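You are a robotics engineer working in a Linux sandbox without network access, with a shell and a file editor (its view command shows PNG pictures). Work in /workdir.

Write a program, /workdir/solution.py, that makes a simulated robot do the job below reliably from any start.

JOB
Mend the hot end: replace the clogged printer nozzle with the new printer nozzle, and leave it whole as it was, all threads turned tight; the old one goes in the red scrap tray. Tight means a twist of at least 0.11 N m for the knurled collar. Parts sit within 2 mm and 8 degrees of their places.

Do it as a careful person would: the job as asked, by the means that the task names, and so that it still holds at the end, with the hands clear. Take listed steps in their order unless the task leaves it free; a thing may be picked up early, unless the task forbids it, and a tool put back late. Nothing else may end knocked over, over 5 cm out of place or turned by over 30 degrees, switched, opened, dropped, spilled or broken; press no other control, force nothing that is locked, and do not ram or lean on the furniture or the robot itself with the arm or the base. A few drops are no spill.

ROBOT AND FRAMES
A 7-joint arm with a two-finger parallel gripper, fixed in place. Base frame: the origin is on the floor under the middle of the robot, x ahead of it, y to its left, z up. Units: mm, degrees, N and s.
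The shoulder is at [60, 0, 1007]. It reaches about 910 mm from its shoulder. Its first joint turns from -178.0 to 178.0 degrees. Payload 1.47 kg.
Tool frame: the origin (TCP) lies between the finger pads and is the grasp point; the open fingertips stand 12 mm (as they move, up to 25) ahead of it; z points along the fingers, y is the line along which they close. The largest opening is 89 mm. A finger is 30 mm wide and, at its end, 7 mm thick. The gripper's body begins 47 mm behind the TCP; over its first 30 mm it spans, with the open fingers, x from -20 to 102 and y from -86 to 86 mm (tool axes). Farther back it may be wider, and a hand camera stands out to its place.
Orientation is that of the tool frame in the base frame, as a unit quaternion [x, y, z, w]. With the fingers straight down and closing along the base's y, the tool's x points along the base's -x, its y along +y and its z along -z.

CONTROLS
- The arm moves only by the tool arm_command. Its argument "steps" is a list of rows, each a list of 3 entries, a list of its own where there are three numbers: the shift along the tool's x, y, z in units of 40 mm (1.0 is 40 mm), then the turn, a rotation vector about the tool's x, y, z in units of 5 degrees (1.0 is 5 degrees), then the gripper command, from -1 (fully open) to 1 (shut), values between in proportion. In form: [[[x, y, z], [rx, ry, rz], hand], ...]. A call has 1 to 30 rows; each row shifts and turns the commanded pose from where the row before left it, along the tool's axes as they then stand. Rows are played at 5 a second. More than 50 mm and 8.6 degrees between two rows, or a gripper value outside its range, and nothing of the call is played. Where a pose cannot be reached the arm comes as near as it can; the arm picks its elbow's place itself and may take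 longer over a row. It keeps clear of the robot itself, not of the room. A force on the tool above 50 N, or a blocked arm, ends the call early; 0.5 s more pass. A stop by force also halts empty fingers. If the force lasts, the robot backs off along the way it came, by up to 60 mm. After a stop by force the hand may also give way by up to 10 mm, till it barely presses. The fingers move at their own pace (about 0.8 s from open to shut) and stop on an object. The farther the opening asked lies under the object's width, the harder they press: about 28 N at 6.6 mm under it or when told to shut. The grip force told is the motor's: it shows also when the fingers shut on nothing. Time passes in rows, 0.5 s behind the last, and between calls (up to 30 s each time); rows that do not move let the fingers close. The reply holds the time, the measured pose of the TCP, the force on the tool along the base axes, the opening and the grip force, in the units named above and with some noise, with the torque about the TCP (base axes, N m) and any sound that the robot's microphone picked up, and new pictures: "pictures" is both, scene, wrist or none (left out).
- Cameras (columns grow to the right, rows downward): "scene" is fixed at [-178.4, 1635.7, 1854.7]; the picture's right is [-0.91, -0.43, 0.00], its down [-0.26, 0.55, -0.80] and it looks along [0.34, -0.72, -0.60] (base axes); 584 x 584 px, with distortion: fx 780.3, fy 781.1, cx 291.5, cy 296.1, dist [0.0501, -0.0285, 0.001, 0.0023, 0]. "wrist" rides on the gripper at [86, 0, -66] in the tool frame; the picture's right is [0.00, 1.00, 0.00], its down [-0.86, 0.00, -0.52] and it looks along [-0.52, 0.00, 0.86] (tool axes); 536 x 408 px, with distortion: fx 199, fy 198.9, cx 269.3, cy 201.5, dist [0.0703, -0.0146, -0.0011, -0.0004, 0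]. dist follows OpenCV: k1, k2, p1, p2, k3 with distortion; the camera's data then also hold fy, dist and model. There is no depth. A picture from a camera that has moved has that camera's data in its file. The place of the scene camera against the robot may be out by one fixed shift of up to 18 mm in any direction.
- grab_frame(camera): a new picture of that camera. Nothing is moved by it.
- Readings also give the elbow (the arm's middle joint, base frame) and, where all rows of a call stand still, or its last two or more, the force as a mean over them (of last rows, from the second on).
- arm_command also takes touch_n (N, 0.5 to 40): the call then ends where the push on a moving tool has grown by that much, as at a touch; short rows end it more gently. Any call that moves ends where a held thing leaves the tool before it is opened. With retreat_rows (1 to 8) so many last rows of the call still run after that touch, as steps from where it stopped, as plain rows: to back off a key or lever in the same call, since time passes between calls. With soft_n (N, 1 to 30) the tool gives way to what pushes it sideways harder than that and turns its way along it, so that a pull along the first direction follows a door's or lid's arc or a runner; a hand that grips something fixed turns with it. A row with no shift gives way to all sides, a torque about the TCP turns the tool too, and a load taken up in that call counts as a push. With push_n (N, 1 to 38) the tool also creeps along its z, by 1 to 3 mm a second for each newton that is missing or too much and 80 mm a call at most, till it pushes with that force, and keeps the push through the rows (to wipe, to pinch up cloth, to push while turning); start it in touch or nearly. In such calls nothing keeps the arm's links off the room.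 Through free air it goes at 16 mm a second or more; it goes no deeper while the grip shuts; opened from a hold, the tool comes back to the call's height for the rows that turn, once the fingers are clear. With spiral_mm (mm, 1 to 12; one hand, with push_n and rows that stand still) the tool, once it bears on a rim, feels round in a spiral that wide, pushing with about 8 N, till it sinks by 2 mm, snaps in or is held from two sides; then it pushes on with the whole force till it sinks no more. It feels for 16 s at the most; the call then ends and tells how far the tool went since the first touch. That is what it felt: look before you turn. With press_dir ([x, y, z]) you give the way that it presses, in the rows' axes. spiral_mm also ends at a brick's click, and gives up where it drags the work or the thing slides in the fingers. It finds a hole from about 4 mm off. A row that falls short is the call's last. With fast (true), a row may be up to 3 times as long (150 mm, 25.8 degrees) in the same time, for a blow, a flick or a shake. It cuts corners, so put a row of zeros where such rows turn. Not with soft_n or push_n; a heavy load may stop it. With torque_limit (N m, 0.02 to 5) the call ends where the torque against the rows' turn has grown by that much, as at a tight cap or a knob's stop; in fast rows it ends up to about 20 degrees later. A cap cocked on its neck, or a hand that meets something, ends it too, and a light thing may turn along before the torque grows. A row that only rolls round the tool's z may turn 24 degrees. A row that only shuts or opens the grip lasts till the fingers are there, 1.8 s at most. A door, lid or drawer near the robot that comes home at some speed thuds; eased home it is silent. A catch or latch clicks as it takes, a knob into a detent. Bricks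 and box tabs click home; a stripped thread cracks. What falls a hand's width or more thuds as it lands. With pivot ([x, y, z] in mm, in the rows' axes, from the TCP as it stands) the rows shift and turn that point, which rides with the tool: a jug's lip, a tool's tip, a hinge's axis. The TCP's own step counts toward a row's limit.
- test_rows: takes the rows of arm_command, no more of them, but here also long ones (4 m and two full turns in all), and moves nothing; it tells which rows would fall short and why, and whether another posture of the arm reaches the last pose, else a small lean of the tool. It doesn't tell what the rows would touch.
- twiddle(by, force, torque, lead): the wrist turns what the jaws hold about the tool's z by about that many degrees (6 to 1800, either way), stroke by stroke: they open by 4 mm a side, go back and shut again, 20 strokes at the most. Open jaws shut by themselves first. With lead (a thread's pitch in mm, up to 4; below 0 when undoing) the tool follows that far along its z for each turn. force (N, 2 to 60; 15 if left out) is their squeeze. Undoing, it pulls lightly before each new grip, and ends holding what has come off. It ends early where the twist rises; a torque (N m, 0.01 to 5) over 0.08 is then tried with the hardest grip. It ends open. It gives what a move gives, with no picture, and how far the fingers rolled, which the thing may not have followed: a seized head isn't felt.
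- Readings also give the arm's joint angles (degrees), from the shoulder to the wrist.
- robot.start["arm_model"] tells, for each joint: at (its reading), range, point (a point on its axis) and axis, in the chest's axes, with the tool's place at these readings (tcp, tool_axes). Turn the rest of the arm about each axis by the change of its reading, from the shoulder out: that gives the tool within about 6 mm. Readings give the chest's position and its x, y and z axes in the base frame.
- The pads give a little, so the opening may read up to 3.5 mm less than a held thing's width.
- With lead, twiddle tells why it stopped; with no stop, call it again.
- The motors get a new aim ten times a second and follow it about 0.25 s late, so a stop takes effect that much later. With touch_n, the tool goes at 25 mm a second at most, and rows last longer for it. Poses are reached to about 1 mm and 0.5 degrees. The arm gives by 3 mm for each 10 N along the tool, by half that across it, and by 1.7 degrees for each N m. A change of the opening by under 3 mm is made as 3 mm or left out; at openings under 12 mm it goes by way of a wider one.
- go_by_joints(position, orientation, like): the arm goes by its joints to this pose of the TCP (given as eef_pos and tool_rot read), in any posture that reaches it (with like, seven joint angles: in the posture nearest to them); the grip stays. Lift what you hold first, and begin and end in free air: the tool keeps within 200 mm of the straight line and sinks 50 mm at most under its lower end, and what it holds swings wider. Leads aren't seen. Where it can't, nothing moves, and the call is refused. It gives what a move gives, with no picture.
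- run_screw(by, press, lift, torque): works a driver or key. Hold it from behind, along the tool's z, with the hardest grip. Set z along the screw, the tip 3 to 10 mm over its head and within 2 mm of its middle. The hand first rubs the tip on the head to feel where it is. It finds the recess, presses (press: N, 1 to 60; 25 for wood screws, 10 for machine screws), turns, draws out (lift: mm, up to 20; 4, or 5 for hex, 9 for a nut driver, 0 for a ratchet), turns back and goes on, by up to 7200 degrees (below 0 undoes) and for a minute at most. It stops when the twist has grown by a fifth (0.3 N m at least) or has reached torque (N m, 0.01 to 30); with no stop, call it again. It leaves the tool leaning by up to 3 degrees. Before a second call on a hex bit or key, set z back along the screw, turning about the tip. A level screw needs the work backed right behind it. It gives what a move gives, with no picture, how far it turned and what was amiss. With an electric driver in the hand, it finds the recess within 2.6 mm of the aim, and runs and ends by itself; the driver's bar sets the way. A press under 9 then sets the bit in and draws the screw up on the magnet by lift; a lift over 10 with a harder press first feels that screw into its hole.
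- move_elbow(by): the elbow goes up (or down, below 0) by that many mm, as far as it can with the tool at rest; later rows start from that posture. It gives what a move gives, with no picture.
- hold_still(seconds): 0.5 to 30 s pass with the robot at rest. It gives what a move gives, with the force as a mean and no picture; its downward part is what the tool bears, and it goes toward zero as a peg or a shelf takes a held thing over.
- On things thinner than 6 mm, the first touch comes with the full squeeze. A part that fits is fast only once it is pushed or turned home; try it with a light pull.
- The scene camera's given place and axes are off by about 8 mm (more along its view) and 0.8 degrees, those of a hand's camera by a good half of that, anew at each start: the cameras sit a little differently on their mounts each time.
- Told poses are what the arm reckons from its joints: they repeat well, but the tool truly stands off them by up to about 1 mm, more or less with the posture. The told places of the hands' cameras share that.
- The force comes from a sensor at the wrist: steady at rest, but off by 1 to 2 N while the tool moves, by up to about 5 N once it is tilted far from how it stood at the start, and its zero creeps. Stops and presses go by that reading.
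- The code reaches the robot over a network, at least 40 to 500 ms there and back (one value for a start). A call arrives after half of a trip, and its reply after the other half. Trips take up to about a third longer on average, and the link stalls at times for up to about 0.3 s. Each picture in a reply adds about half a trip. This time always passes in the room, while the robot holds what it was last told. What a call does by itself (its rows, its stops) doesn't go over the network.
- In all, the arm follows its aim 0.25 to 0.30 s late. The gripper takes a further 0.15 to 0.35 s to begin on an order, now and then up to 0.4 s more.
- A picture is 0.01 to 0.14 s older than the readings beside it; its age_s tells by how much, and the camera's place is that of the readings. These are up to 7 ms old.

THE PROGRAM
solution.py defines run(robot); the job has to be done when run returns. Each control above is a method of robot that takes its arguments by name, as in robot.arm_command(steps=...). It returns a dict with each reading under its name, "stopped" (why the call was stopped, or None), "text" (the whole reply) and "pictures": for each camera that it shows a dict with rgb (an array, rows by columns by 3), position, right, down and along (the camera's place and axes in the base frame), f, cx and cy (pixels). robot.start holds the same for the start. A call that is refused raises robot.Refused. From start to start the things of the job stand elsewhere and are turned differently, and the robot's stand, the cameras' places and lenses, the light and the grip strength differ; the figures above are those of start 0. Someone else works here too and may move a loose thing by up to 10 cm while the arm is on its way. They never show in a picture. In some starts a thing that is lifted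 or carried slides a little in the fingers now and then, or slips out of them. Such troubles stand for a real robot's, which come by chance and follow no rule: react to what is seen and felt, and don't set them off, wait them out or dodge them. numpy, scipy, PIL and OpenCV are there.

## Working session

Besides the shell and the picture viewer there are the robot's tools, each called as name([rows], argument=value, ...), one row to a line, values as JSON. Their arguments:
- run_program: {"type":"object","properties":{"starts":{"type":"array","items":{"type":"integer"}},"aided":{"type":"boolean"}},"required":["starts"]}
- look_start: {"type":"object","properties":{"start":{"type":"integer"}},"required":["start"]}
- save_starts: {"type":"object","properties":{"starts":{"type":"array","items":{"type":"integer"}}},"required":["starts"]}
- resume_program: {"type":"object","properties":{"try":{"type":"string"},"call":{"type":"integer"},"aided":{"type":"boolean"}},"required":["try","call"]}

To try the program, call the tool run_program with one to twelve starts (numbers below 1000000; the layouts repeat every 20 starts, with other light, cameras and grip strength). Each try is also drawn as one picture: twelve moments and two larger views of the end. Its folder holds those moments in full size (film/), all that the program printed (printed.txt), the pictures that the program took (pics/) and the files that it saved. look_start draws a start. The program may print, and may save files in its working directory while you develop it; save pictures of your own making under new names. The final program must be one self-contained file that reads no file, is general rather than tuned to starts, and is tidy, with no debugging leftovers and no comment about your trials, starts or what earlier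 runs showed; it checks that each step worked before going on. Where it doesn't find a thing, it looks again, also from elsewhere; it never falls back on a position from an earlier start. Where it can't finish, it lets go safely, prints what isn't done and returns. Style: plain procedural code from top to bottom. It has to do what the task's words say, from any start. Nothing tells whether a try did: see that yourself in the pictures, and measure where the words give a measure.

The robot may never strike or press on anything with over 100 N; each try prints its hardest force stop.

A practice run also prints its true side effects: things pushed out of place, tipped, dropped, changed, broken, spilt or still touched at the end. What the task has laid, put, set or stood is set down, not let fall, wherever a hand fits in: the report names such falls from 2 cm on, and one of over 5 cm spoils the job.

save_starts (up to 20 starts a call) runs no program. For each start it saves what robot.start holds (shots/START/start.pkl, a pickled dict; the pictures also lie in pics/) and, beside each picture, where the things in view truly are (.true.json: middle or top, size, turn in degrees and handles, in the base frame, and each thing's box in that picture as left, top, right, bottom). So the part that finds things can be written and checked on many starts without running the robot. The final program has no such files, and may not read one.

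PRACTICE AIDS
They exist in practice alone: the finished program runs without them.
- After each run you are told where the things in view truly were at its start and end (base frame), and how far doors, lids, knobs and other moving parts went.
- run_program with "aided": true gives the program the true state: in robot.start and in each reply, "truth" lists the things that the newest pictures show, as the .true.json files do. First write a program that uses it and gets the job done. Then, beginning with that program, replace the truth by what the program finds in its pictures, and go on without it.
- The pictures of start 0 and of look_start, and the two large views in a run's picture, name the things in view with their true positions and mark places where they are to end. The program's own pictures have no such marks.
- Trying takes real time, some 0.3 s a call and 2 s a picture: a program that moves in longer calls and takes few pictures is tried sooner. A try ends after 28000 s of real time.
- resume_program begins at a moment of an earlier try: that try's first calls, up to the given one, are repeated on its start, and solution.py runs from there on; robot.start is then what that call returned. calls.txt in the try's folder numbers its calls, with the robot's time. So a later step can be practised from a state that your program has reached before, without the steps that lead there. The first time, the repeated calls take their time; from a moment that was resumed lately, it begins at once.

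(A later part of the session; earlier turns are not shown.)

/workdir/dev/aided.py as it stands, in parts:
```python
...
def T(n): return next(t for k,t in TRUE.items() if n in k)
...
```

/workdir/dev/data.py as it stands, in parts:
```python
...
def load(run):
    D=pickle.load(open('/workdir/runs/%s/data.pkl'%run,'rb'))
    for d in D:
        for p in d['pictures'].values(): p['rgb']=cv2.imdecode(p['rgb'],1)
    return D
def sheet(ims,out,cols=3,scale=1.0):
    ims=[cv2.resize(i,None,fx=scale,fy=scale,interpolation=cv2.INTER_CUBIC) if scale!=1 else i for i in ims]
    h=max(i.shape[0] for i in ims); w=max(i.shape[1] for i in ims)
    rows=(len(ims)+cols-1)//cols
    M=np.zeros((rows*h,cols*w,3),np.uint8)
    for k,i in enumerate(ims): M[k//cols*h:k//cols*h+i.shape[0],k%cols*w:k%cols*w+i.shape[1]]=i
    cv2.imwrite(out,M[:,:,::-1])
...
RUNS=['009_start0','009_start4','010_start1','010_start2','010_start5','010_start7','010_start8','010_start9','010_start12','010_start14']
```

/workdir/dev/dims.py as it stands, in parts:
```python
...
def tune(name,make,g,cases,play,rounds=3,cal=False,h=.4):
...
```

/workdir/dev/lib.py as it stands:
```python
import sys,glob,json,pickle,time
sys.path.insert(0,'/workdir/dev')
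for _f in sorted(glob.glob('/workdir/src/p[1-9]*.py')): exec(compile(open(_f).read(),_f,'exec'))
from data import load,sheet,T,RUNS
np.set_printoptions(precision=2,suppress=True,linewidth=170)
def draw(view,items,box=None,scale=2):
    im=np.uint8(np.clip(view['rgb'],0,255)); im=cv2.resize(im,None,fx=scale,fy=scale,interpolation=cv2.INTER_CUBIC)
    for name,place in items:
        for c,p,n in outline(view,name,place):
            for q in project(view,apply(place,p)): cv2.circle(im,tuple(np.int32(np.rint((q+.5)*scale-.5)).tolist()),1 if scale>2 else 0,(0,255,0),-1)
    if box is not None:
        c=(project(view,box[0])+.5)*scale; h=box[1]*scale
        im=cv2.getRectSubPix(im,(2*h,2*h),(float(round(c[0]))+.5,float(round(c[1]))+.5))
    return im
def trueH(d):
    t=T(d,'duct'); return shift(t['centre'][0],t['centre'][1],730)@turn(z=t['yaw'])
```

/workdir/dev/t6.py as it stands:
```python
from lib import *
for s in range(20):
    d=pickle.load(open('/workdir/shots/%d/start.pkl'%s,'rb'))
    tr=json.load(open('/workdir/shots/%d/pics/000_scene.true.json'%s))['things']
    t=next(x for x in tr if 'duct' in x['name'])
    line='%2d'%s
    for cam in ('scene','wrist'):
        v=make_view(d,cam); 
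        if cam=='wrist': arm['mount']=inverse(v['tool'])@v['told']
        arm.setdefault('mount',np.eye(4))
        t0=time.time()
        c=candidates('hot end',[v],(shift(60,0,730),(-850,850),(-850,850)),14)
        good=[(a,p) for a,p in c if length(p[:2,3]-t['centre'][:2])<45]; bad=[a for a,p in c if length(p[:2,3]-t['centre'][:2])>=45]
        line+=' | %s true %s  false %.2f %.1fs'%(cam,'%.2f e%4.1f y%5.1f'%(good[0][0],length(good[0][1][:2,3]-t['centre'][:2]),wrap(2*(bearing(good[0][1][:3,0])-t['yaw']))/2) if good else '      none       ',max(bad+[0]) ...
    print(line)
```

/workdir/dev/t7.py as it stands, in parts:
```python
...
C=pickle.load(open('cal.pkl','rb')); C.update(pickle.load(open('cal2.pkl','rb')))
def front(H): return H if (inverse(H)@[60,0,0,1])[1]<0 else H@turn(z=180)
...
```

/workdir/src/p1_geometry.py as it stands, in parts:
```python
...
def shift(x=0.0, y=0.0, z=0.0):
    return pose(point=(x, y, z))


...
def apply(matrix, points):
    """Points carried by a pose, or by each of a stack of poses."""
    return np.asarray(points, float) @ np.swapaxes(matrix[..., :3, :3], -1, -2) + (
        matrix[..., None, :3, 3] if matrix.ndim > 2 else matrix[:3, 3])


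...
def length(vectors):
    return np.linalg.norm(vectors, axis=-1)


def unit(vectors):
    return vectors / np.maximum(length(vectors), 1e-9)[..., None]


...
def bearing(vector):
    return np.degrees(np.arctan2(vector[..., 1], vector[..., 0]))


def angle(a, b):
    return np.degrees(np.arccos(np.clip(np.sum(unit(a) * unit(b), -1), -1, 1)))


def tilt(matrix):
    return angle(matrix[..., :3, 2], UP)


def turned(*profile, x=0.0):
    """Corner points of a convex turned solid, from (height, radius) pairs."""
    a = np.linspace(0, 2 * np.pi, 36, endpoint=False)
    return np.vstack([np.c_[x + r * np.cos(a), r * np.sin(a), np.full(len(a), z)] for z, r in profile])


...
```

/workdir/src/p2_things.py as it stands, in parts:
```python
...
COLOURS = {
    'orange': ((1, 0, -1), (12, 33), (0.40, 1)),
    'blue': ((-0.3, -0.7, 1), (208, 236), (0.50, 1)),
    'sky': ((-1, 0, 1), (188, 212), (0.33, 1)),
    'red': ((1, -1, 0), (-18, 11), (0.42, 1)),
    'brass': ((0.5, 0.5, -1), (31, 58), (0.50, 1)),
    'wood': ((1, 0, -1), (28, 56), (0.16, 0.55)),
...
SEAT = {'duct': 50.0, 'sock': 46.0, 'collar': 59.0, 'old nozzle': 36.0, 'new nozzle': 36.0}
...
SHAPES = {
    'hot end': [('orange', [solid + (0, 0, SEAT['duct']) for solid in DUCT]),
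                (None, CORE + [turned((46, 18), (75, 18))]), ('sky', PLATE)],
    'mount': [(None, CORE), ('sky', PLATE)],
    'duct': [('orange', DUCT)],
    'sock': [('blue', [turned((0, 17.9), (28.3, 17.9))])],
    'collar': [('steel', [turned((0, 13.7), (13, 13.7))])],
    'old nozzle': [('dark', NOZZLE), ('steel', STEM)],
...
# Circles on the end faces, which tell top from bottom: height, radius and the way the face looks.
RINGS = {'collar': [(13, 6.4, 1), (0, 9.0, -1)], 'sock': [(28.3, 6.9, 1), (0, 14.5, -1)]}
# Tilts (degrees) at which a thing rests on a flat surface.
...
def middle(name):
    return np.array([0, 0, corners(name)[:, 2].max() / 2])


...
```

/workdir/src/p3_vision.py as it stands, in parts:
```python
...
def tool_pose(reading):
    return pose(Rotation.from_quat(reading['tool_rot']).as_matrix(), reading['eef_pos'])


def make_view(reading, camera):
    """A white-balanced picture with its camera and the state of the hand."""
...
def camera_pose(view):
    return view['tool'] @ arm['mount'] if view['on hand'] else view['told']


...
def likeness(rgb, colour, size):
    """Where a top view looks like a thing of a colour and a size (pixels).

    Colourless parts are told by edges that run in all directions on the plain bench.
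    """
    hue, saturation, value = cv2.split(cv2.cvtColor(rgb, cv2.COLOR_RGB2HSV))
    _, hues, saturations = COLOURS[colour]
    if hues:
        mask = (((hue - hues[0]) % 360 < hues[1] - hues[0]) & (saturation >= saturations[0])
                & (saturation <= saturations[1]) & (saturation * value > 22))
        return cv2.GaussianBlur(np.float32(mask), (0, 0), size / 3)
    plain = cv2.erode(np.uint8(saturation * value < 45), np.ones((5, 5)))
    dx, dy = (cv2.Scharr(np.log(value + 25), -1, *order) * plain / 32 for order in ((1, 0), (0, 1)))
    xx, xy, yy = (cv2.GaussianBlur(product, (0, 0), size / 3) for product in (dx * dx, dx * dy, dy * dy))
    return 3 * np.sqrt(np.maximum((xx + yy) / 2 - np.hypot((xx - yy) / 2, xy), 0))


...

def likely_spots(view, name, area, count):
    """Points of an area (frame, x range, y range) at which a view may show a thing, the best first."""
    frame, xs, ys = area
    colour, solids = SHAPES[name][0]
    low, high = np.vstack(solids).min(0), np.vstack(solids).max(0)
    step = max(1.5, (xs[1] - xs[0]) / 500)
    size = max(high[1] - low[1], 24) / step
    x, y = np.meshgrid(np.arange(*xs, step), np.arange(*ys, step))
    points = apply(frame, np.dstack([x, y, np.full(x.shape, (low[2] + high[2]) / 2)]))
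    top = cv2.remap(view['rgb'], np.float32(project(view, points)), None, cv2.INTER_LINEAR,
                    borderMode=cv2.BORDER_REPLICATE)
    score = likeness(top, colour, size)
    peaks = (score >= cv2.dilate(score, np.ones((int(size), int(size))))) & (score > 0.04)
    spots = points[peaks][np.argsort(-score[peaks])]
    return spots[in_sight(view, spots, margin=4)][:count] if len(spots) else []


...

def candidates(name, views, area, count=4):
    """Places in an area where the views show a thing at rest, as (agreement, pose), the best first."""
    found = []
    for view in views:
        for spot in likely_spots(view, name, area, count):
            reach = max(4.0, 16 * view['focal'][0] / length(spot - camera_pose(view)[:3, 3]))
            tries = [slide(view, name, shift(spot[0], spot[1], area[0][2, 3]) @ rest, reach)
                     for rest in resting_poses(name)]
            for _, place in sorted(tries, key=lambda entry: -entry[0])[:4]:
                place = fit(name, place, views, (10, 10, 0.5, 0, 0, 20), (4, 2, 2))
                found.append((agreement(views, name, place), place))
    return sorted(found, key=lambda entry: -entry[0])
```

View /workdir/dev/m.png

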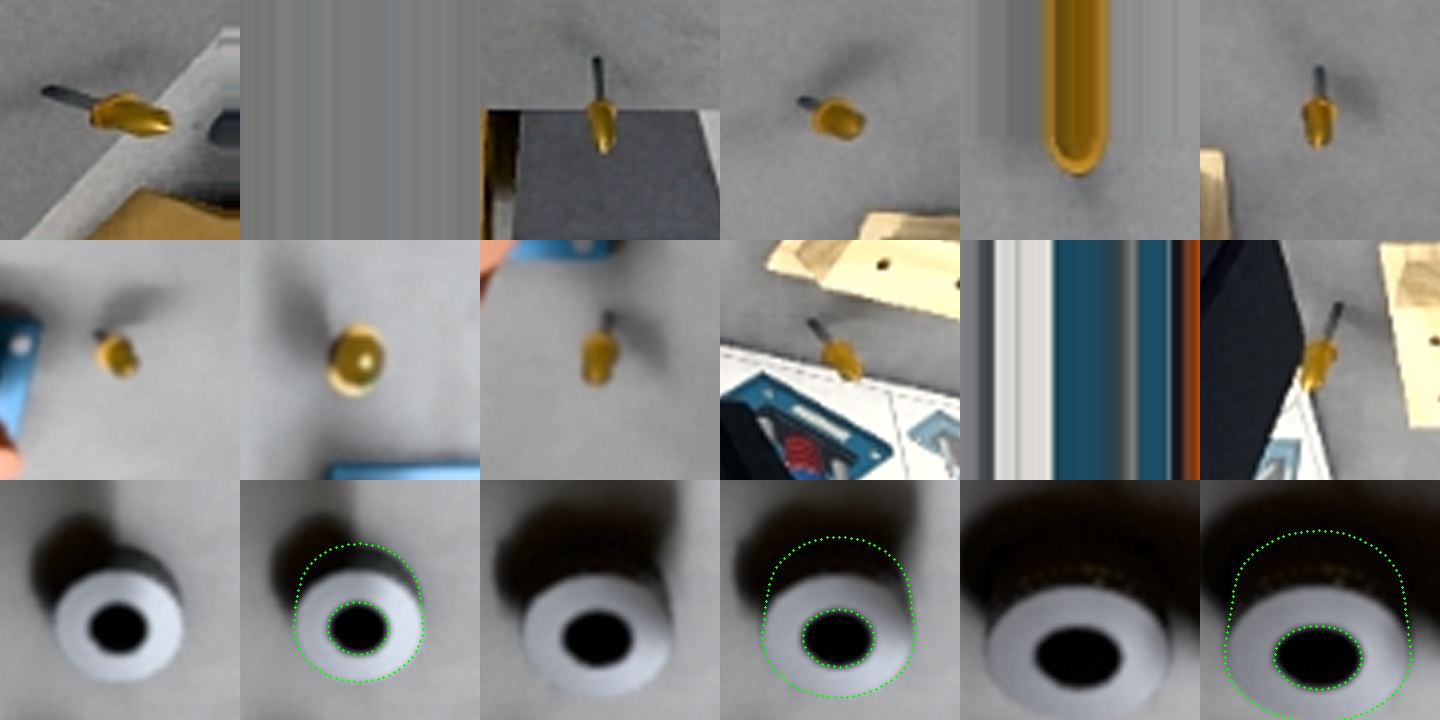

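```bash
cd /workdir/src; python3 - <<'E'
f='p3_vision.py'; s=open(f).read()
s=s.replace("""        return cv2.GaussianBlur(np.float32(mask), (0, 0), size / 3)
""","""        near, around = (cv2.GaussianBlur(np.float32(mask), (0, 0), sigma) for sigma in (size / 3, size))
        return near - around
""")
s=s.replace("size = max(high[1] - low[1], 24) / step","size = max(high[1] - low[1], 20) / step")
s=s.replace("def candidates(name, views, area, count=4):","def candidates(name, views, area, count=6):")
open(f,'w').write(s)
f='p2_things.py'; s=open(f).read()
s=s.replace("'orange': ((1, 0, -1), (12, 33), (0.40, 1))","'orange': ((1, 0, -1), (8, 34), (0.22, 1))")
s=s.replace("'brass': ((0.5, 0.5, -1), (31, 58), (0.50, 1))","'brass': ((0.5, 0.5, -1), (31, 62), (0.42, 1))")
s=s.replace("'red': ((1, -1, 0), (-18, 11), (0.42, 1))","'red': ((1, -1, 0), (-20, 11), (0.28, 1))")
s=s.replace("'blue': ((-0.3, -0.7, 1), (208, 236), (0.50, 1))","'blue': ((-0.3, -0.7, 1), (205, 240), (0.33, 1))")
s=s.replace("RINGS = {'collar': [(13, 6.4, 1), (0, 9.0, -1)],","RINGS = {'collar': [(13, 6.4, 1), (13, 13.2, 1), (0, 9.0, -1), (0, 13.2, -1)],\n        ")
open(f,'w').write(s)
E
cd ../dev; python3 t6.py | cut -c1-100; python3 t7.py | grep -v "^      [sd]" | cut -c1-150
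```

```text
 0 | scene true 0.97 e37.4 y -0.5  false 0.32 1.3s | wrist true 0.93 e 2.9 y  0.9  false 0.18 0.3s
 1 | scene true 0.76 e24.7 y -0.2  false 0.33 0.9s | wrist true 0.61 e13.6 y  0.5  false 0.26 0.4s
 2 | scene true 0.89 e15.1 y  0.8  false 0.21 0.7s | wrist true       none         false 0.28 0.4s
 3 | scene true 0.88 e14.3 y  0.3  false 0.32 1.3s | wrist true 0.67 e 4.4 y  1.1  false 0.32 0.4s
 4 | scene true 0.95 e12.7 y -1.1  false 0.36 1.1s | wrist true       none         false 0.24 0.8s
 5 | scene true 0.95 e15.3 y  0.2  false 0.31 0.8s | wrist true       none         false 0.28 0.5s
 6 | scene true 0.95 e27.5 y -0.2  false 0.30 1.3s | wrist true 0.93 e 5.0 y -0.0  false 0.31 0.3s
 7 | scene true       none         false 0.30 1.7s | wrist true 0.38 e 2.9 y  7.4  false 0.28 1.1s
 8 | scene true 0.81 e18.0 y -0.8  false 0.31 1.0s | wrist true 0.92 e 7.0 y -0.1  false 0.39 1.2s
 9 | scene true 0.79 e30.7 y  0.4  false 0.33 1.0s | wrist true       none         false 0.28 0.9s
10 | scene true 0.80 e 3.3 y  0.3  false 0.29 0.9s | wrist true       none         false 0.27 0.4s
11 | scene true 0.62 e15.0 y -1.6  false 0.33 0.8s | wrist true 0.91 e 3.7 y  1.0  false 0.30 0.4s
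12 | scene true 0.72 e15.2 y  0.8  false 0.29 1.1s | wrist true 0.73 e 4.8 y  0.2  false 0.00 0.1s
13 | scene true 0.88 e19.4 y  0.1  false 0.32 0.5s | wrist true 0.94 e 3.7 y  0.2  false 0.26 0.6s
14 | scene true 0.77 e12.4 y -0.1  false 0.30 0.6s | wrist true 0.92 e 7.7 y -0.2  false 0.23 0.6s
15 | scene true 0.68 e 9.7 y -0.1  false 0.30 0.8s | wrist true 0.95 e 2.8 y  0.0  false 0.23 0.4s
16 | scene true 0.63 e 5.7 y -0.5  false 0.30 0.6s | wrist true 0.93 e 6.0 y  0.1  false 0.29 1.4s
17 | scene true 0.86 e38.2 y -0.3  false 0.30 0.9s | wrist true       none         false 0.00 0.0s
18 | scene true 0.87 e10.4 y -0.1  false 0.27 0.6s | wrist true 0.92 e 6.8 y  1.0  false 0.00 0.1s
19 | scene true 0.78 e18.2 y -0.2  false 0.31 1.4s | wrist true 0.90 e 1.7 y  0.1  false 0.19 1.1s
009_start0 new no: 0.94 e2.2 pose 0.33 false 0.42 | tray: 0.85 e0.8 pose 0.00 false 0.18 | stand: 0.77 e1.8 pose 0.00 false 0.18
      collar: 0.96 e1.2 pose 0.72 false 0.50 | collar: 0.95 e1.2 pose 0.76 false 0.58 | collar: 0.86 e1.4 pose 0.65 false 0.51
      new no: 0.98 e1.7 pose 0.24 false 0.37 | new no: 0.95 e1.9 pose 0.26 false 0.00 | new no: 0.96 e2.0 pose 0.30 false 0.00
009_start4 new no: 0.92 e0.6 pose 0.26 false 0.48 | tray: 0.81 e3.1 pose 0.00 false 0.20 | stand: 0.71 e0.6 pose 0.00 false 0.31
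      collar: 0.95 e0.7 pose 0.72 false 0.51 | collar: 0.95 e0.9 pose 0.75 false 0.47 | collar: 0.93 e1.2 pose 0.71 false 0.45
      new no: 0.96 e0.4 pose 0.55 false 0.51 | new no: 0.96 e0.3 pose 0.44 false 0.48 | new no: 0.94 e0.4 pose 0.53 false 0.37
010_start1 new no: 0.93 e0.7 pose 0.30 false 0.46 | tray: 0.90 e1.9 pose 0.00 false 0.19 | stand: 0.68 e0.2 pose 0.00 false 0.24
      collar: 0.95 e0.6 pose 0.72 false 0.33 | collar: 0.93 e0.8 pose 0.70 false 0.25 | collar: 0.83 e1.6 pose 0.61 false 0.09
      new no: 0.97 e0.4 pose 0.42 false 0.30 | new no: 0.96 e0.5 pose 0.39 false 0.39 | new no: 0.96 e0.6 pose 0.49 false 0.39
010_start2 new no: 0.82 e1.0 pose 0.34 false 0.45 | tray: 0.80 e1.1 pose 0.00 false 0.18 | stand: 0.76 e0.6 pose 0.00 false 0.19
010_start5 new no: 0.92 e0.0 pose 0.43 false 0.42 | tray: 0.84 e2.9 pose 0.00 false 0.19 | stand: 0.71 e0.7 pose 0.00 false 0.29
      collar: 0.72 e0.3 pose 0.55 false 0.47 | collar: 0.82 e0.1 pose 0.61 false 0.48 | collar: 0.84 e0.2 pose 0.66 false 0.45
      new no: 0.96 e0.8 pose 0.25 false 0.43 | new no: 0.98 e0.9 pose 0.24 false 0.41 | new no: 0.96 e0.4 pose 0.25 false 0.00
010_start7 new no: 0.82 e1.1 pose 0.30 false 0.41 | tray: 0.91 e0.9 pose 0.00 false 0.20 | stand: 0.68 e0.4 pose 0.00 false 0.37
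      collar: 0.87 e0.6 pose 0.65 false 0.47 | collar: 0.64 e0.6 pose 0.49 false 0.61 | collar: NONE pose 0.51 false 0.46
      new no: 0.93 e0.5 pose 0.00 false 0.60 | new no: 0.90 e0.5 pose 0.50 false 0.49 | new no: 0.93 e0.8 pose 0.50 false 0.38
010_start8 new no: 0.95 e0.8 pose 0.00 false 0.46 | tray: 0.94 e1.1 pose 0.00 false 0.19 | stand: 0.74 e1.3 pose 0.00 false 0.37
      collar: 0.96 e1.3 pose 0.73 false 0.68 | collar: 0.95 e1.6 pose 0.76 false 0.56 | collar: 0.92 e1.9 pose 0.70 false 0.55
      new no: 0.91 e0.1 pose 0.33 false 0.48 | new no: 0.94 e0.1 pose 0.34 false 0.50 | new no: 0.94 e0.3 pose 0.30 false 0.14
010_start9 new no: 0.82 e1.5 pose 0.26 false 0.46 | tray: 0.80 e1.9 pose 0.00 false 0.20 | stand: 0.68 e3.6 pose 0.00 false 0.38
010_start12 new no: 0.85 e0.4 pose 0.20 false 0.37 | tray: 0.94 e2.4 pose 0.00 false 0.21 | stand: 0.75 e1.0 pose 0.00 false 0.40
      collar: 0.81 e0.4 pose 0.65 false 0.53 | collar: 0.86 e0.3 pose 0.70 false 0.53 | collar: 0.77 e0.5 pose 0.61 false 0.28
      new no: 0.89 e0.8 pose 0.48 false 0.46 | new no: 0.89 e0.7 pose 0.45 false 0.50 | new no: 0.85 e0.6 pose 0.44 false 0.44
010_start14 new no: 0.89 e1.4 pose 0.29 false 0.46 | tray: 0.88 e2.4 pose 0.00 false 0.23 | stand: 0.75 e1.2 pose 0.00 false 0.25
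      collar: 0.88 e0.2 pose 0.66 false 0.46 | collar: 0.75 e0.3 pose 0.59 false 0.45 | collar: 0.65 e0.3 pose 0.44 false 0.37
      new no: 0.94 e0.9 pose 0.51 false 0.49 | new no: 0.95 e0.7 pose 0.43 false 0.47 | new no: 0.96 e0.8 pose 0.35 false 0.38
```

```bash
cd /workdir/dev; cat > t9.py <<'E'
from t7 import *
from dims import tune
d=pickle.load(open('/workdir/shots/7/start.pkl','rb')); v=make_view(d,'scene')
hsv=cv2.cvtColor(v['rgb'],cv2.COLOR_RGB2HSV)
for (x,y) in ((350,262),(376,262),(360,254),(340,282),(330,295),(385,290)): print(v['rgb'][y,x],hsv[y,x])
print([ (s).round() for s in likely_spots(v,'hot end',(shift(60,0,730),(-850,850),(-850,850)),24)])
ims=[]
for r,i in (('010_start8',47),('010_start8',48),('010_start7',48),('009_start0',48),('010_start12',47),('009_start0',51),('009_start0',62),('010_start9',-1),('010_start9',-2),('010_start8',64)):
    D=load(r); H,arm['mount']=C[r]; H=front(H); v=make_view(D[i],'wrist')
    n='sock' if r=='010_start9' else 'duct' if i==64 else 'collar'
    t=T(D[i],n); c=candidates(n,[v],(H,(-450,450),(-250,130)))
    print(r,i,t['centre'],t['tilt'],t['yaw'],[(round(a,2),round(tilt(p)),round(bearing(p[:3,2])),round(length(apply(p,middle(n))-t['centre']),1)) for a,p in c[:5]])
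    if i in(47,48): c=[x for x in c if length(x[1][:2,3]-t['centre'][:2])>25]
    ims.append(draw(v,[(n,c[0][1])],(apply(c[0][1],middle(n)),40),4))
sheet(ims,'m.png',5)
cases=[]
for r in RUNS:
    D=load(r); ds=[d for d in D if d['tag']=='collar lying']
    if ds: cases.append(dict(M=C[r][1],P=shift(*T(ds[0],'collar')['centre'][:2],730),V=[make_view(d,'wrist') for d in ds]))
def mk(g): SHAPES['collar']=[('steel',[turned((g['z0'],g['r0']),(g['z1'],g['r0']))])]; RINGS['collar']=[(g['hz'],g['h'],1),(g['oz'],g['o'],1)]
tune('collar',mk,dict(z0=0,r0=13.7,z1=12.5,h=6.4,hz=13,o=13.2,oz=13),cases,(5,5,0,0,0,0),4)
E
python3 t9.py
```

```text
[244.75 233.44 219.67] [ 32.95   0.1  244.75]
[240.91 223.29 207.35] [ 28.5    0.14 240.91]
[244.75 234.46 222.75] [ 31.94   0.09 244.75]
[118.05  57.85  21.56] [ 22.57   0.82 118.05]
[192.92 231.41 261.75] [206.45   0.26 261.75]
[207.31 240.54 255.59] [198.7    0.19 255.59]
[array([706., -37., 797.]), array([526., 112., 797.]), array([213., 588., 797.]), array([529., 306., 797.]), array([618., 197., 797.]), array([641., 564., 797.]), array([594., 442., 797.]), array([ 808., -211.,  797.]), array([750., 126., 797.]), array([750.,  78., 797.]), array([635., 673., 797.]), array([ 798., -160.,  797.]), array([832., 299., 797.]), array([305., 177., 797.]), array([737., 490., 797.]), array([278., 772., 797.]), array([907., 479., 797.]), array([237.,  82., 797.]), array([267., 286., 797.])]
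010_start8 47 [385.0, 299.0, 736.0] 0 -97.0 [(np.float64(0.96), 0, 0, np.float64(1.4)), (np.float64(0.73), 180, -86, np.float64(1.4)), (np.float64(0.68), 90, -95, np.float64(111.2)), (np.float64(0.68), 90, 85, np.float64(111.2)), (np.float64(0.6), 90, -84, np.float64(110.2))]
010_start8 48 [385.0, 299.0, 736.0] 0 -97.0 [(np.float64(0.95), 0, 0, np.float64(1.7)), (np.float64(0.76), 180, -94, np.float64(1.7)), (np.float64(0.56), 90, 89, np.float64(110.7)), (np.float64(0.56), 90, -91, np.float64(110.7)), (np.float64(0.5), 90, -90, np.float64(10.5))]
010_start7 48 [336.0, 390.0, 736.0] 0 -91.0 [(np.float64(0.64), 0, 0, np.float64(0.8)), (np.float64(0.61), 90, 1, np.float64(55.3)), (np.float64(0.61), 90, -179, np.float64(55.3)), (np.float64(0.49), 90, 88, np.float64(7.7)), (np.float64(0.47), 180, -94, np.float64(102.4))]
009_start0 48 [386.0, 298.0, 736.0] 0 -95.0 [(np.float64(0.95), 0, 0, np.float64(1.4)), (np.float64(0.76), 180, -82, np.float64(1.3)), (np.float64(0.58), 90, -1, np.float64(100.8)), (np.float64(0.5), 90, 89, np.float64(110.7)), (np.float64(0.5), 90, -91, np.float64(110.7))]
010_start12 47 [59.0, 470.0, 736.0] 0 -180.0 [(np.float64(0.81), 0, 0, np.float64(0.7)), (np.float64(0.65), 180, -92, np.float64(0.6)), (np.float64(0.54), 90, 30, np.float64(8.8)), (np.float64(0.53), 90, 180, np.float64(114.4)), (np.float64(0.53), 90, 0, np.float64(114.4))]
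009_start0 51 [396.0, 298.0, 744.0] 90 -90.0 [(np.float64(0.82), 90, -180, np.float64(0.5)), (np.float64(0.82), 90, 0, np.float64(0.5)), (np.float64(0.75), 90, -178, np.float64(4.4)), (np.float64(0.75), 90, 2, np.float64(4.4)), (np.float64(0.64), 90, -180, np.float64(114.1))]
009_start0 62 [396.0, 298.0, 744.0] 90 -90.0 [(np.float64(0.77), 90, -178, np.float64(2.5)), (np.float64(0.77), 90, 2, np.float64(2.5)), (np.float64(0.69), 90, 178, np.float64(132.4)), (np.float64(0.69), 90, -2, np.float64(132.4)), (np.float64(0.64), 90, -169, np.float64(128.9))]
010_start9 -1 [139.0, 454.0, 748.0] 90 -21.0 [(np.float64(0.98), 90, -112, np.float64(0.1)), (np.float64(0.98), 90, 68, np.float64(0.1)), (np.float64(0.98), 90, 68, np.float64(0.1)), (np.float64(0.98), 90, -112, np.float64(0.1)), (np.float64(0.42), 90, -137, np.float64(78.8))]
010_start9 -2 [139.0, 454.0, 748.0] 90 -21.0 [(np.float64(0.98), 90, 68, np.float64(0.2)), (np.float64(0.98), 90, -112, np.float64(0.2)), (np.float64(0.71), 90, 150, np.float64(0.9)), (np.float64(0.71), 90, -30, np.float64(0.9)), (np.float64(0.46), 90, 44, np.float64(77.7))]
010_start8 64 [342.0, 474.0, 746.0] 59 -116.0 [(np.float64(0.84), 59, -26, np.float64(1.2)), (np.float64(0.57), 59, -28, np.float64(2.6)), (np.float64(0.45), 59, -26, np.float64(6.3)), (np.float64(0.16), 59, -153, np.float64(12.1)), (np.float64(0.16), 59, -13, np.float64(7.1))]
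collar 0.714 {'z0': 0.06, 'r0': 13.74, 'z1': 12.63, 'h': 6.45, 'hz': 12.77, 'o': 13.51, 'oz': 12.89}
collar 0.718 {'z0': 0.15, 'r0': 13.72, 'z1': 12.65, 'h': 6.43, 'hz': 12.73, 'o': 13.53, 'oz': 12.84}
collar 0.719 {'z0': 0.15, 'r0': 13.71, 'z1': 12.67, 'h': 6.41, 'hz': 12.73, 'o': 13.55, 'oz': 12.82}
collar 0.718 {'z0': 0.14, 'r0': 13.7, 'z1': 12.69, 'h': 6.41, 'hz': 12.72, 'o': 13.56, 'oz': 12.81}
```

View /workdir/dev/m.png

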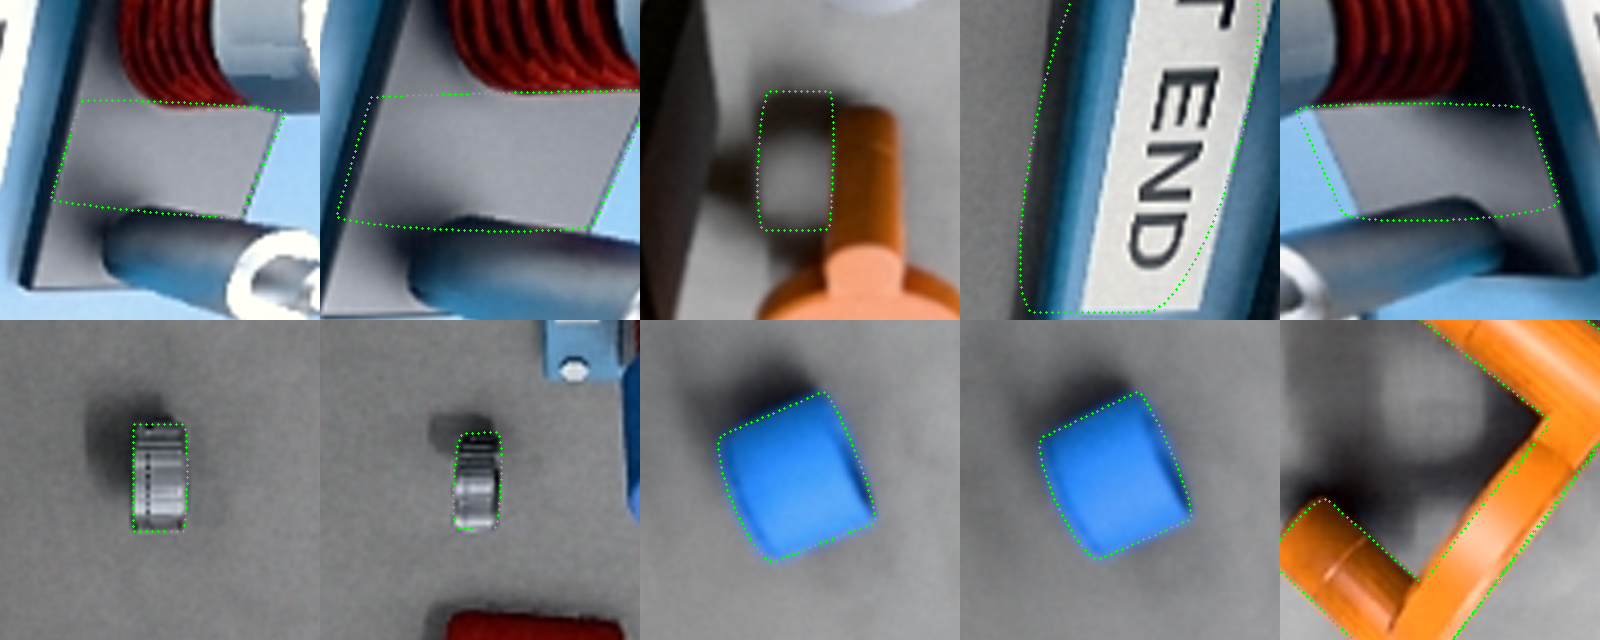

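```bash
cd /workdir/src; python3 - <<'E'
f='p2_things.py'; s=open(f).read()
s=s.replace("[(13, 6.4, 1), (13, 13.2, 1), (0, 9.0, -1), (0, 13.2, -1)]","[(12.8, 6.4, 1), (12.8, 13.6, 1), (0, 9.0, -1), (0, 13.6, -1)]").replace("turned((0, 13.7), (13, 13.7))","turned((0, 13.7), (12.8, 13.7))")
s=s.replace("'sky': ((-1, 0, 1), (188, 212), (0.33, 1))","'sky': ((-1, 0, 1), (186, 214), (0.16, 1))")
open(f,'w').write(s)
f='p3_vision.py'; s=open(f).read()
s=s.replace("""def likely_spots(view, name, area, count):
    \"\"\"Points of an area (frame, x range, y range) at which a view may show a thing, the best first.\"\"\"
    frame, xs, ys = area
    colour, solids = SHAPES[name][0]
""","""def likely_spots(view, colour, solids, area, count):
    \"\"\"Points of an area (frame, x range, y range) at which a view may show some solids, the best first.\"\"\"
    frame, xs, ys = area
""")
s=s.replace("""        for spot in likely_spots(view, name, area, count):
            reach = max(4.0, 16 * view['focal'][0] / length(spot - camera_pose(view)[:3, 3]))
""","""        layers = SHAPES[name][::2]
        for spot in [spot for layer in layers for spot in likely_spots(view, *layer, area, count)]:
            doubt = 16 if name in SEAT else 30
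            reach = max(4.0, doubt * view['focal'][0] / length(spot - camera_pose(view)[:3, 3]))
""")
open(f,'w').write(s)
E
cd ../dev; python3 t6.py | cut -c1-100 | awk '{print $1,$5,$6,$9,$10,$11,$12,$13,$14,$15}' | paste - - ; cat > t10.py <<'E'
from lib import *
def posture(tools):
    z=tools[...,:3,2]; flange=tools[...,:3,3]-247*z-np.array([60,0,1007.])
    along=np.sum(flange*z,-1); stretch=np.hypot(along,length(flange-along[...,None]*z)-76)
    forearm=unit(flange*(1,1,0))*np.sqrt(np.maximum(stretch,1)/650)[...,None]*1.0
    slope=np.arcsin(unit(flange)[...,2])-np.arccos(np.clip((stretch**2+351**2-298**2)/(2*stretch*351),-1,1))-np.radians(13)
    forearm=unit(flange*(1,1,0))*np.cos(slope)[...,None]+UP*np.sin(slope)[...,None]
    return stretch,angle(forearm,z),-np.degrees(np.arctan2(np.sum(forearm*tools[...,:3,1],-1),np.sum(forearm*tools[...,:3,0],-1)))
for r in RUNS:
    D=pickle.load(open('/workdir/runs/%s/data.pkl'%r,'rb'))
    for i in (0,5,8,9,34,41):
        if i<len(D):
            d=D[i]; t=tool_pose(d); print(r[4:],i,'tilt %2.0f'%(180-tilt(t)),np.array(posture(t)).round(),np.round(d['joint angles']))
E
python3 t10.py | awk 'NR%1==0' | head -48
```

```text
0 0.97 e37.4 false 0.33 4.1s | wrist true 0.93	1 0.76 e24.7 false 0.45 2.7s | wrist true 0.69
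2 0.89 e15.1 false 0.28 1.7s | wrist true 0.13	3 0.87 e14.3 false 0.32 3.5s | wrist true 0.67
4 0.95 e12.7 false 0.36 2.5s | wrist true 0.28	5 0.95 e15.3 false 0.39 2.5s | wrist true 0.93
6 0.95 e27.5 false 0.30 3.6s | wrist true 0.93	7 0.30 e24.4 0.29 3.8s | wrist true 0.78 e
8 0.81 e18.0 false 0.37 3.0s | wrist true 0.93	9 0.79 e30.6 false 0.36 2.1s | wrist true none
10 0.80 e 0.2 false 0.43 2.4s | wrist true	11 0.63 e14.8 false 0.37 2.6s | wrist true 0.93
12 0.72 e15.2 false 0.41 2.6s | wrist true 0.73	13 0.88 e19.3 false 0.36 1.3s | wrist true 0.94
14 0.77 e12.5 false 0.29 2.0s | wrist true 0.92	15 0.70 e 0.2 false 0.43 2.2s | wrist true
16 0.63 e -0.5 false 0.41 2.3s | wrist true	17 0.85 e38.2 false 0.29 2.1s | wrist true none
18 0.88 e10.4 false 0.37 1.6s | wrist true 0.92	19 0.78 e18.3 false 0.35 3.3s | wrist true 0.90
start0 0 tilt  0 [ 510.   73. -150.] [  63.    3.  -19.  100.    1.   77. -151.]
start0 5 tilt  0 [497.  49. -45.] [ 48.  26.  -4. 103.   2.  51. -46.]
start0 8 tilt 25 [578.  78. -32.] [ 58.  42. -10.  77. -10.  81. -37.]
start0 9 tilt 25 [428.  32. -86.] [ 33.  19.   8. 119.  33.  30. -77.]
start0 34 tilt  0 [315.  42. -71.] [  4. -13.  14. 146.   4.  47. -75.]
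start0 41 tilt 35 [602.  20.  -0.] [72. 62. -4. 67.  8. 17. -5.]
start4 0 tilt  0 [ 549.   76. -150.] [-89. -57.  78.  83.  58. 104. 176.]
start4 5 tilt  0 [542.  55. -54.] [-107.  -47.  128.   88.   39.   65.  -77.]
start4 8 tilt 25 [608.  82. -42.] [-109.  -62.  124.   63.   25.   87.  -65.]
start4 9 tilt 25 [487.  41. -90.] [-115.  -36.  136.  102.   60.   55.  -98.]
start4 34 tilt  0 [469.  50. -75.] [-103.  -44.  104.  108.   47.   68. -106.]
start4 41 tilt  0 [584.  56. -40.] [-96. -66. 120.  72.  56.  72. -66.]
start1 0 tilt  0 [ 553.   76. -150.] [  72.   14.   -4.   86.    1.   80. -151.]
start1 5 tilt  0 [549.  55. -67.] [ 65.  36.   4.  88.  -3.  57. -65.]
start1 8 tilt 25 [597.  76. -51.] [ 80.  47.  -6.  69. -17.  78. -54.]
start1 9 tilt 25 [512.  48. -98.] [ 49.  32.  15.  98.  22.  46. -89.]
start1 34 tilt  0 [407.  46. -94.] [ 12.   6.  28. 126.  -4.  49. -92.]
start1 41 tilt  0 [536.  49. -51.] [ 59.  44.  32.  91. -28.  53. -34.]
start2 0 tilt  0 [ 607.   84. -150.] [  81.   29.   16.   64.   -8.   87. -146.]
start2 5 tilt  0 [608.  65. -43.] [ 86.  50.  10.  64.  -8.  67. -40.]
start2 8 tilt 12 [648.  90. -65.] [ 93.  74.   8.  19. -15.  97. -65.]
start2 9 tilt 39 [ 578.   62. -104.] [ 60.  51.  30.  77.  19.  55. -88.]
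start5 0 tilt  0 [ 563.   77. -150.] [  52.   17.  -20.   83.    6.   81. -154.]
start5 5 tilt  0 [558.  57.  80.] [ 70.  50. -51.  82.  40.  67.  58.]
start5 8 tilt 25 [582.  69.  60.] [ 51.  51. -40.  72.  53.  83.  50.]
start5 9 tilt 25 [546.  57. 107.] [ 86.  57. -62.  87.  28.  58.  71.]
start5 34 tilt  0 [599.  66.  63.] [24. 44. -9. 68.  7. 68. 60.]
start5 41 tilt 35 [500.   5.  -2.] [ 46.  43.  -1. 102.  12.  -0. -10.]
start7 0 tilt  0 [ 458.   71. -150.] [  53.  -10.  -15.  114.   -3.   76. -148.]
start7 5 tilt  0 [432.  43. -53.] [ 19.  15.  18. 120.  -7.  46. -48.]
start7 8 tilt 25 [503.  68. -34.] [ 33.  27.  13. 100. -24.  73. -32.]
start7 9 tilt 25 [ 374.   34. -100.] [  5.  10.  27. 131.  34.  31. -88.]
start7 34 tilt  0 [359.  44. -73.] [ -8.  -4.  25. 136.   2.  47. -75.]
start7 41 tilt  0 [454.  39. -44.] [ 17.  30.  31. 114. -22.  43. -28.]
start8 0 tilt  0 [ 509.   72. -150.] [  74.    4.  -30.  100.    2.   77. -151.]
start8 5 tilt  0 [497.  49. -45.] [ 58.  26. -15. 103.   8.  51. -51.]
start8 8 tilt 25 [578.  79. -33.] [ 64.  43. -19.  77.  -4.  81. -41.]
start8 9 tilt 25 [426.  32. -86.] [ 44.  18.  -4. 119.  40.  32. -81.]
start8 34 tilt  0 [411.  46. -71.] [  2.   6.  18. 125.  -2.  49. -69.]
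start8 41 tilt 35 [588.  18.   0.] [53. 58.  2. 73. -5. 14.  3.]
start9 0 tilt  0 [ 522.   73. -150.] [  70.    6.   12.   96.   -2.   78. -149.]
start9 5 tilt  0 [511.  51. -54.] [ 61.  31.  24.  99. -15.  54. -44.]
start9 8 tilt 25 [581.  77. -39.] [ 77.  44.  17.  75. -29.  84. -35.]
start9 9 tilt 25 [453.  37. -92.] [ 40.  27.  38. 115.  10.  32. -69.]
start12 0 tilt  0 [ 512.   73. -150.] [  85.    4.   -4.   99.    0.   78. -150.]
start12 5 tilt  0 [498.  49.  80.] [110.  31. -34. 102.  21.  54.  67.]
start12 8 tilt 25 [523.  62.  55.] [ 92.  34. -25.  94.  40.  70.  51.]
start12 9 tilt 25 [489.  52. 113.] [116.  30. -31. 105. -14.  49.  98.]
```

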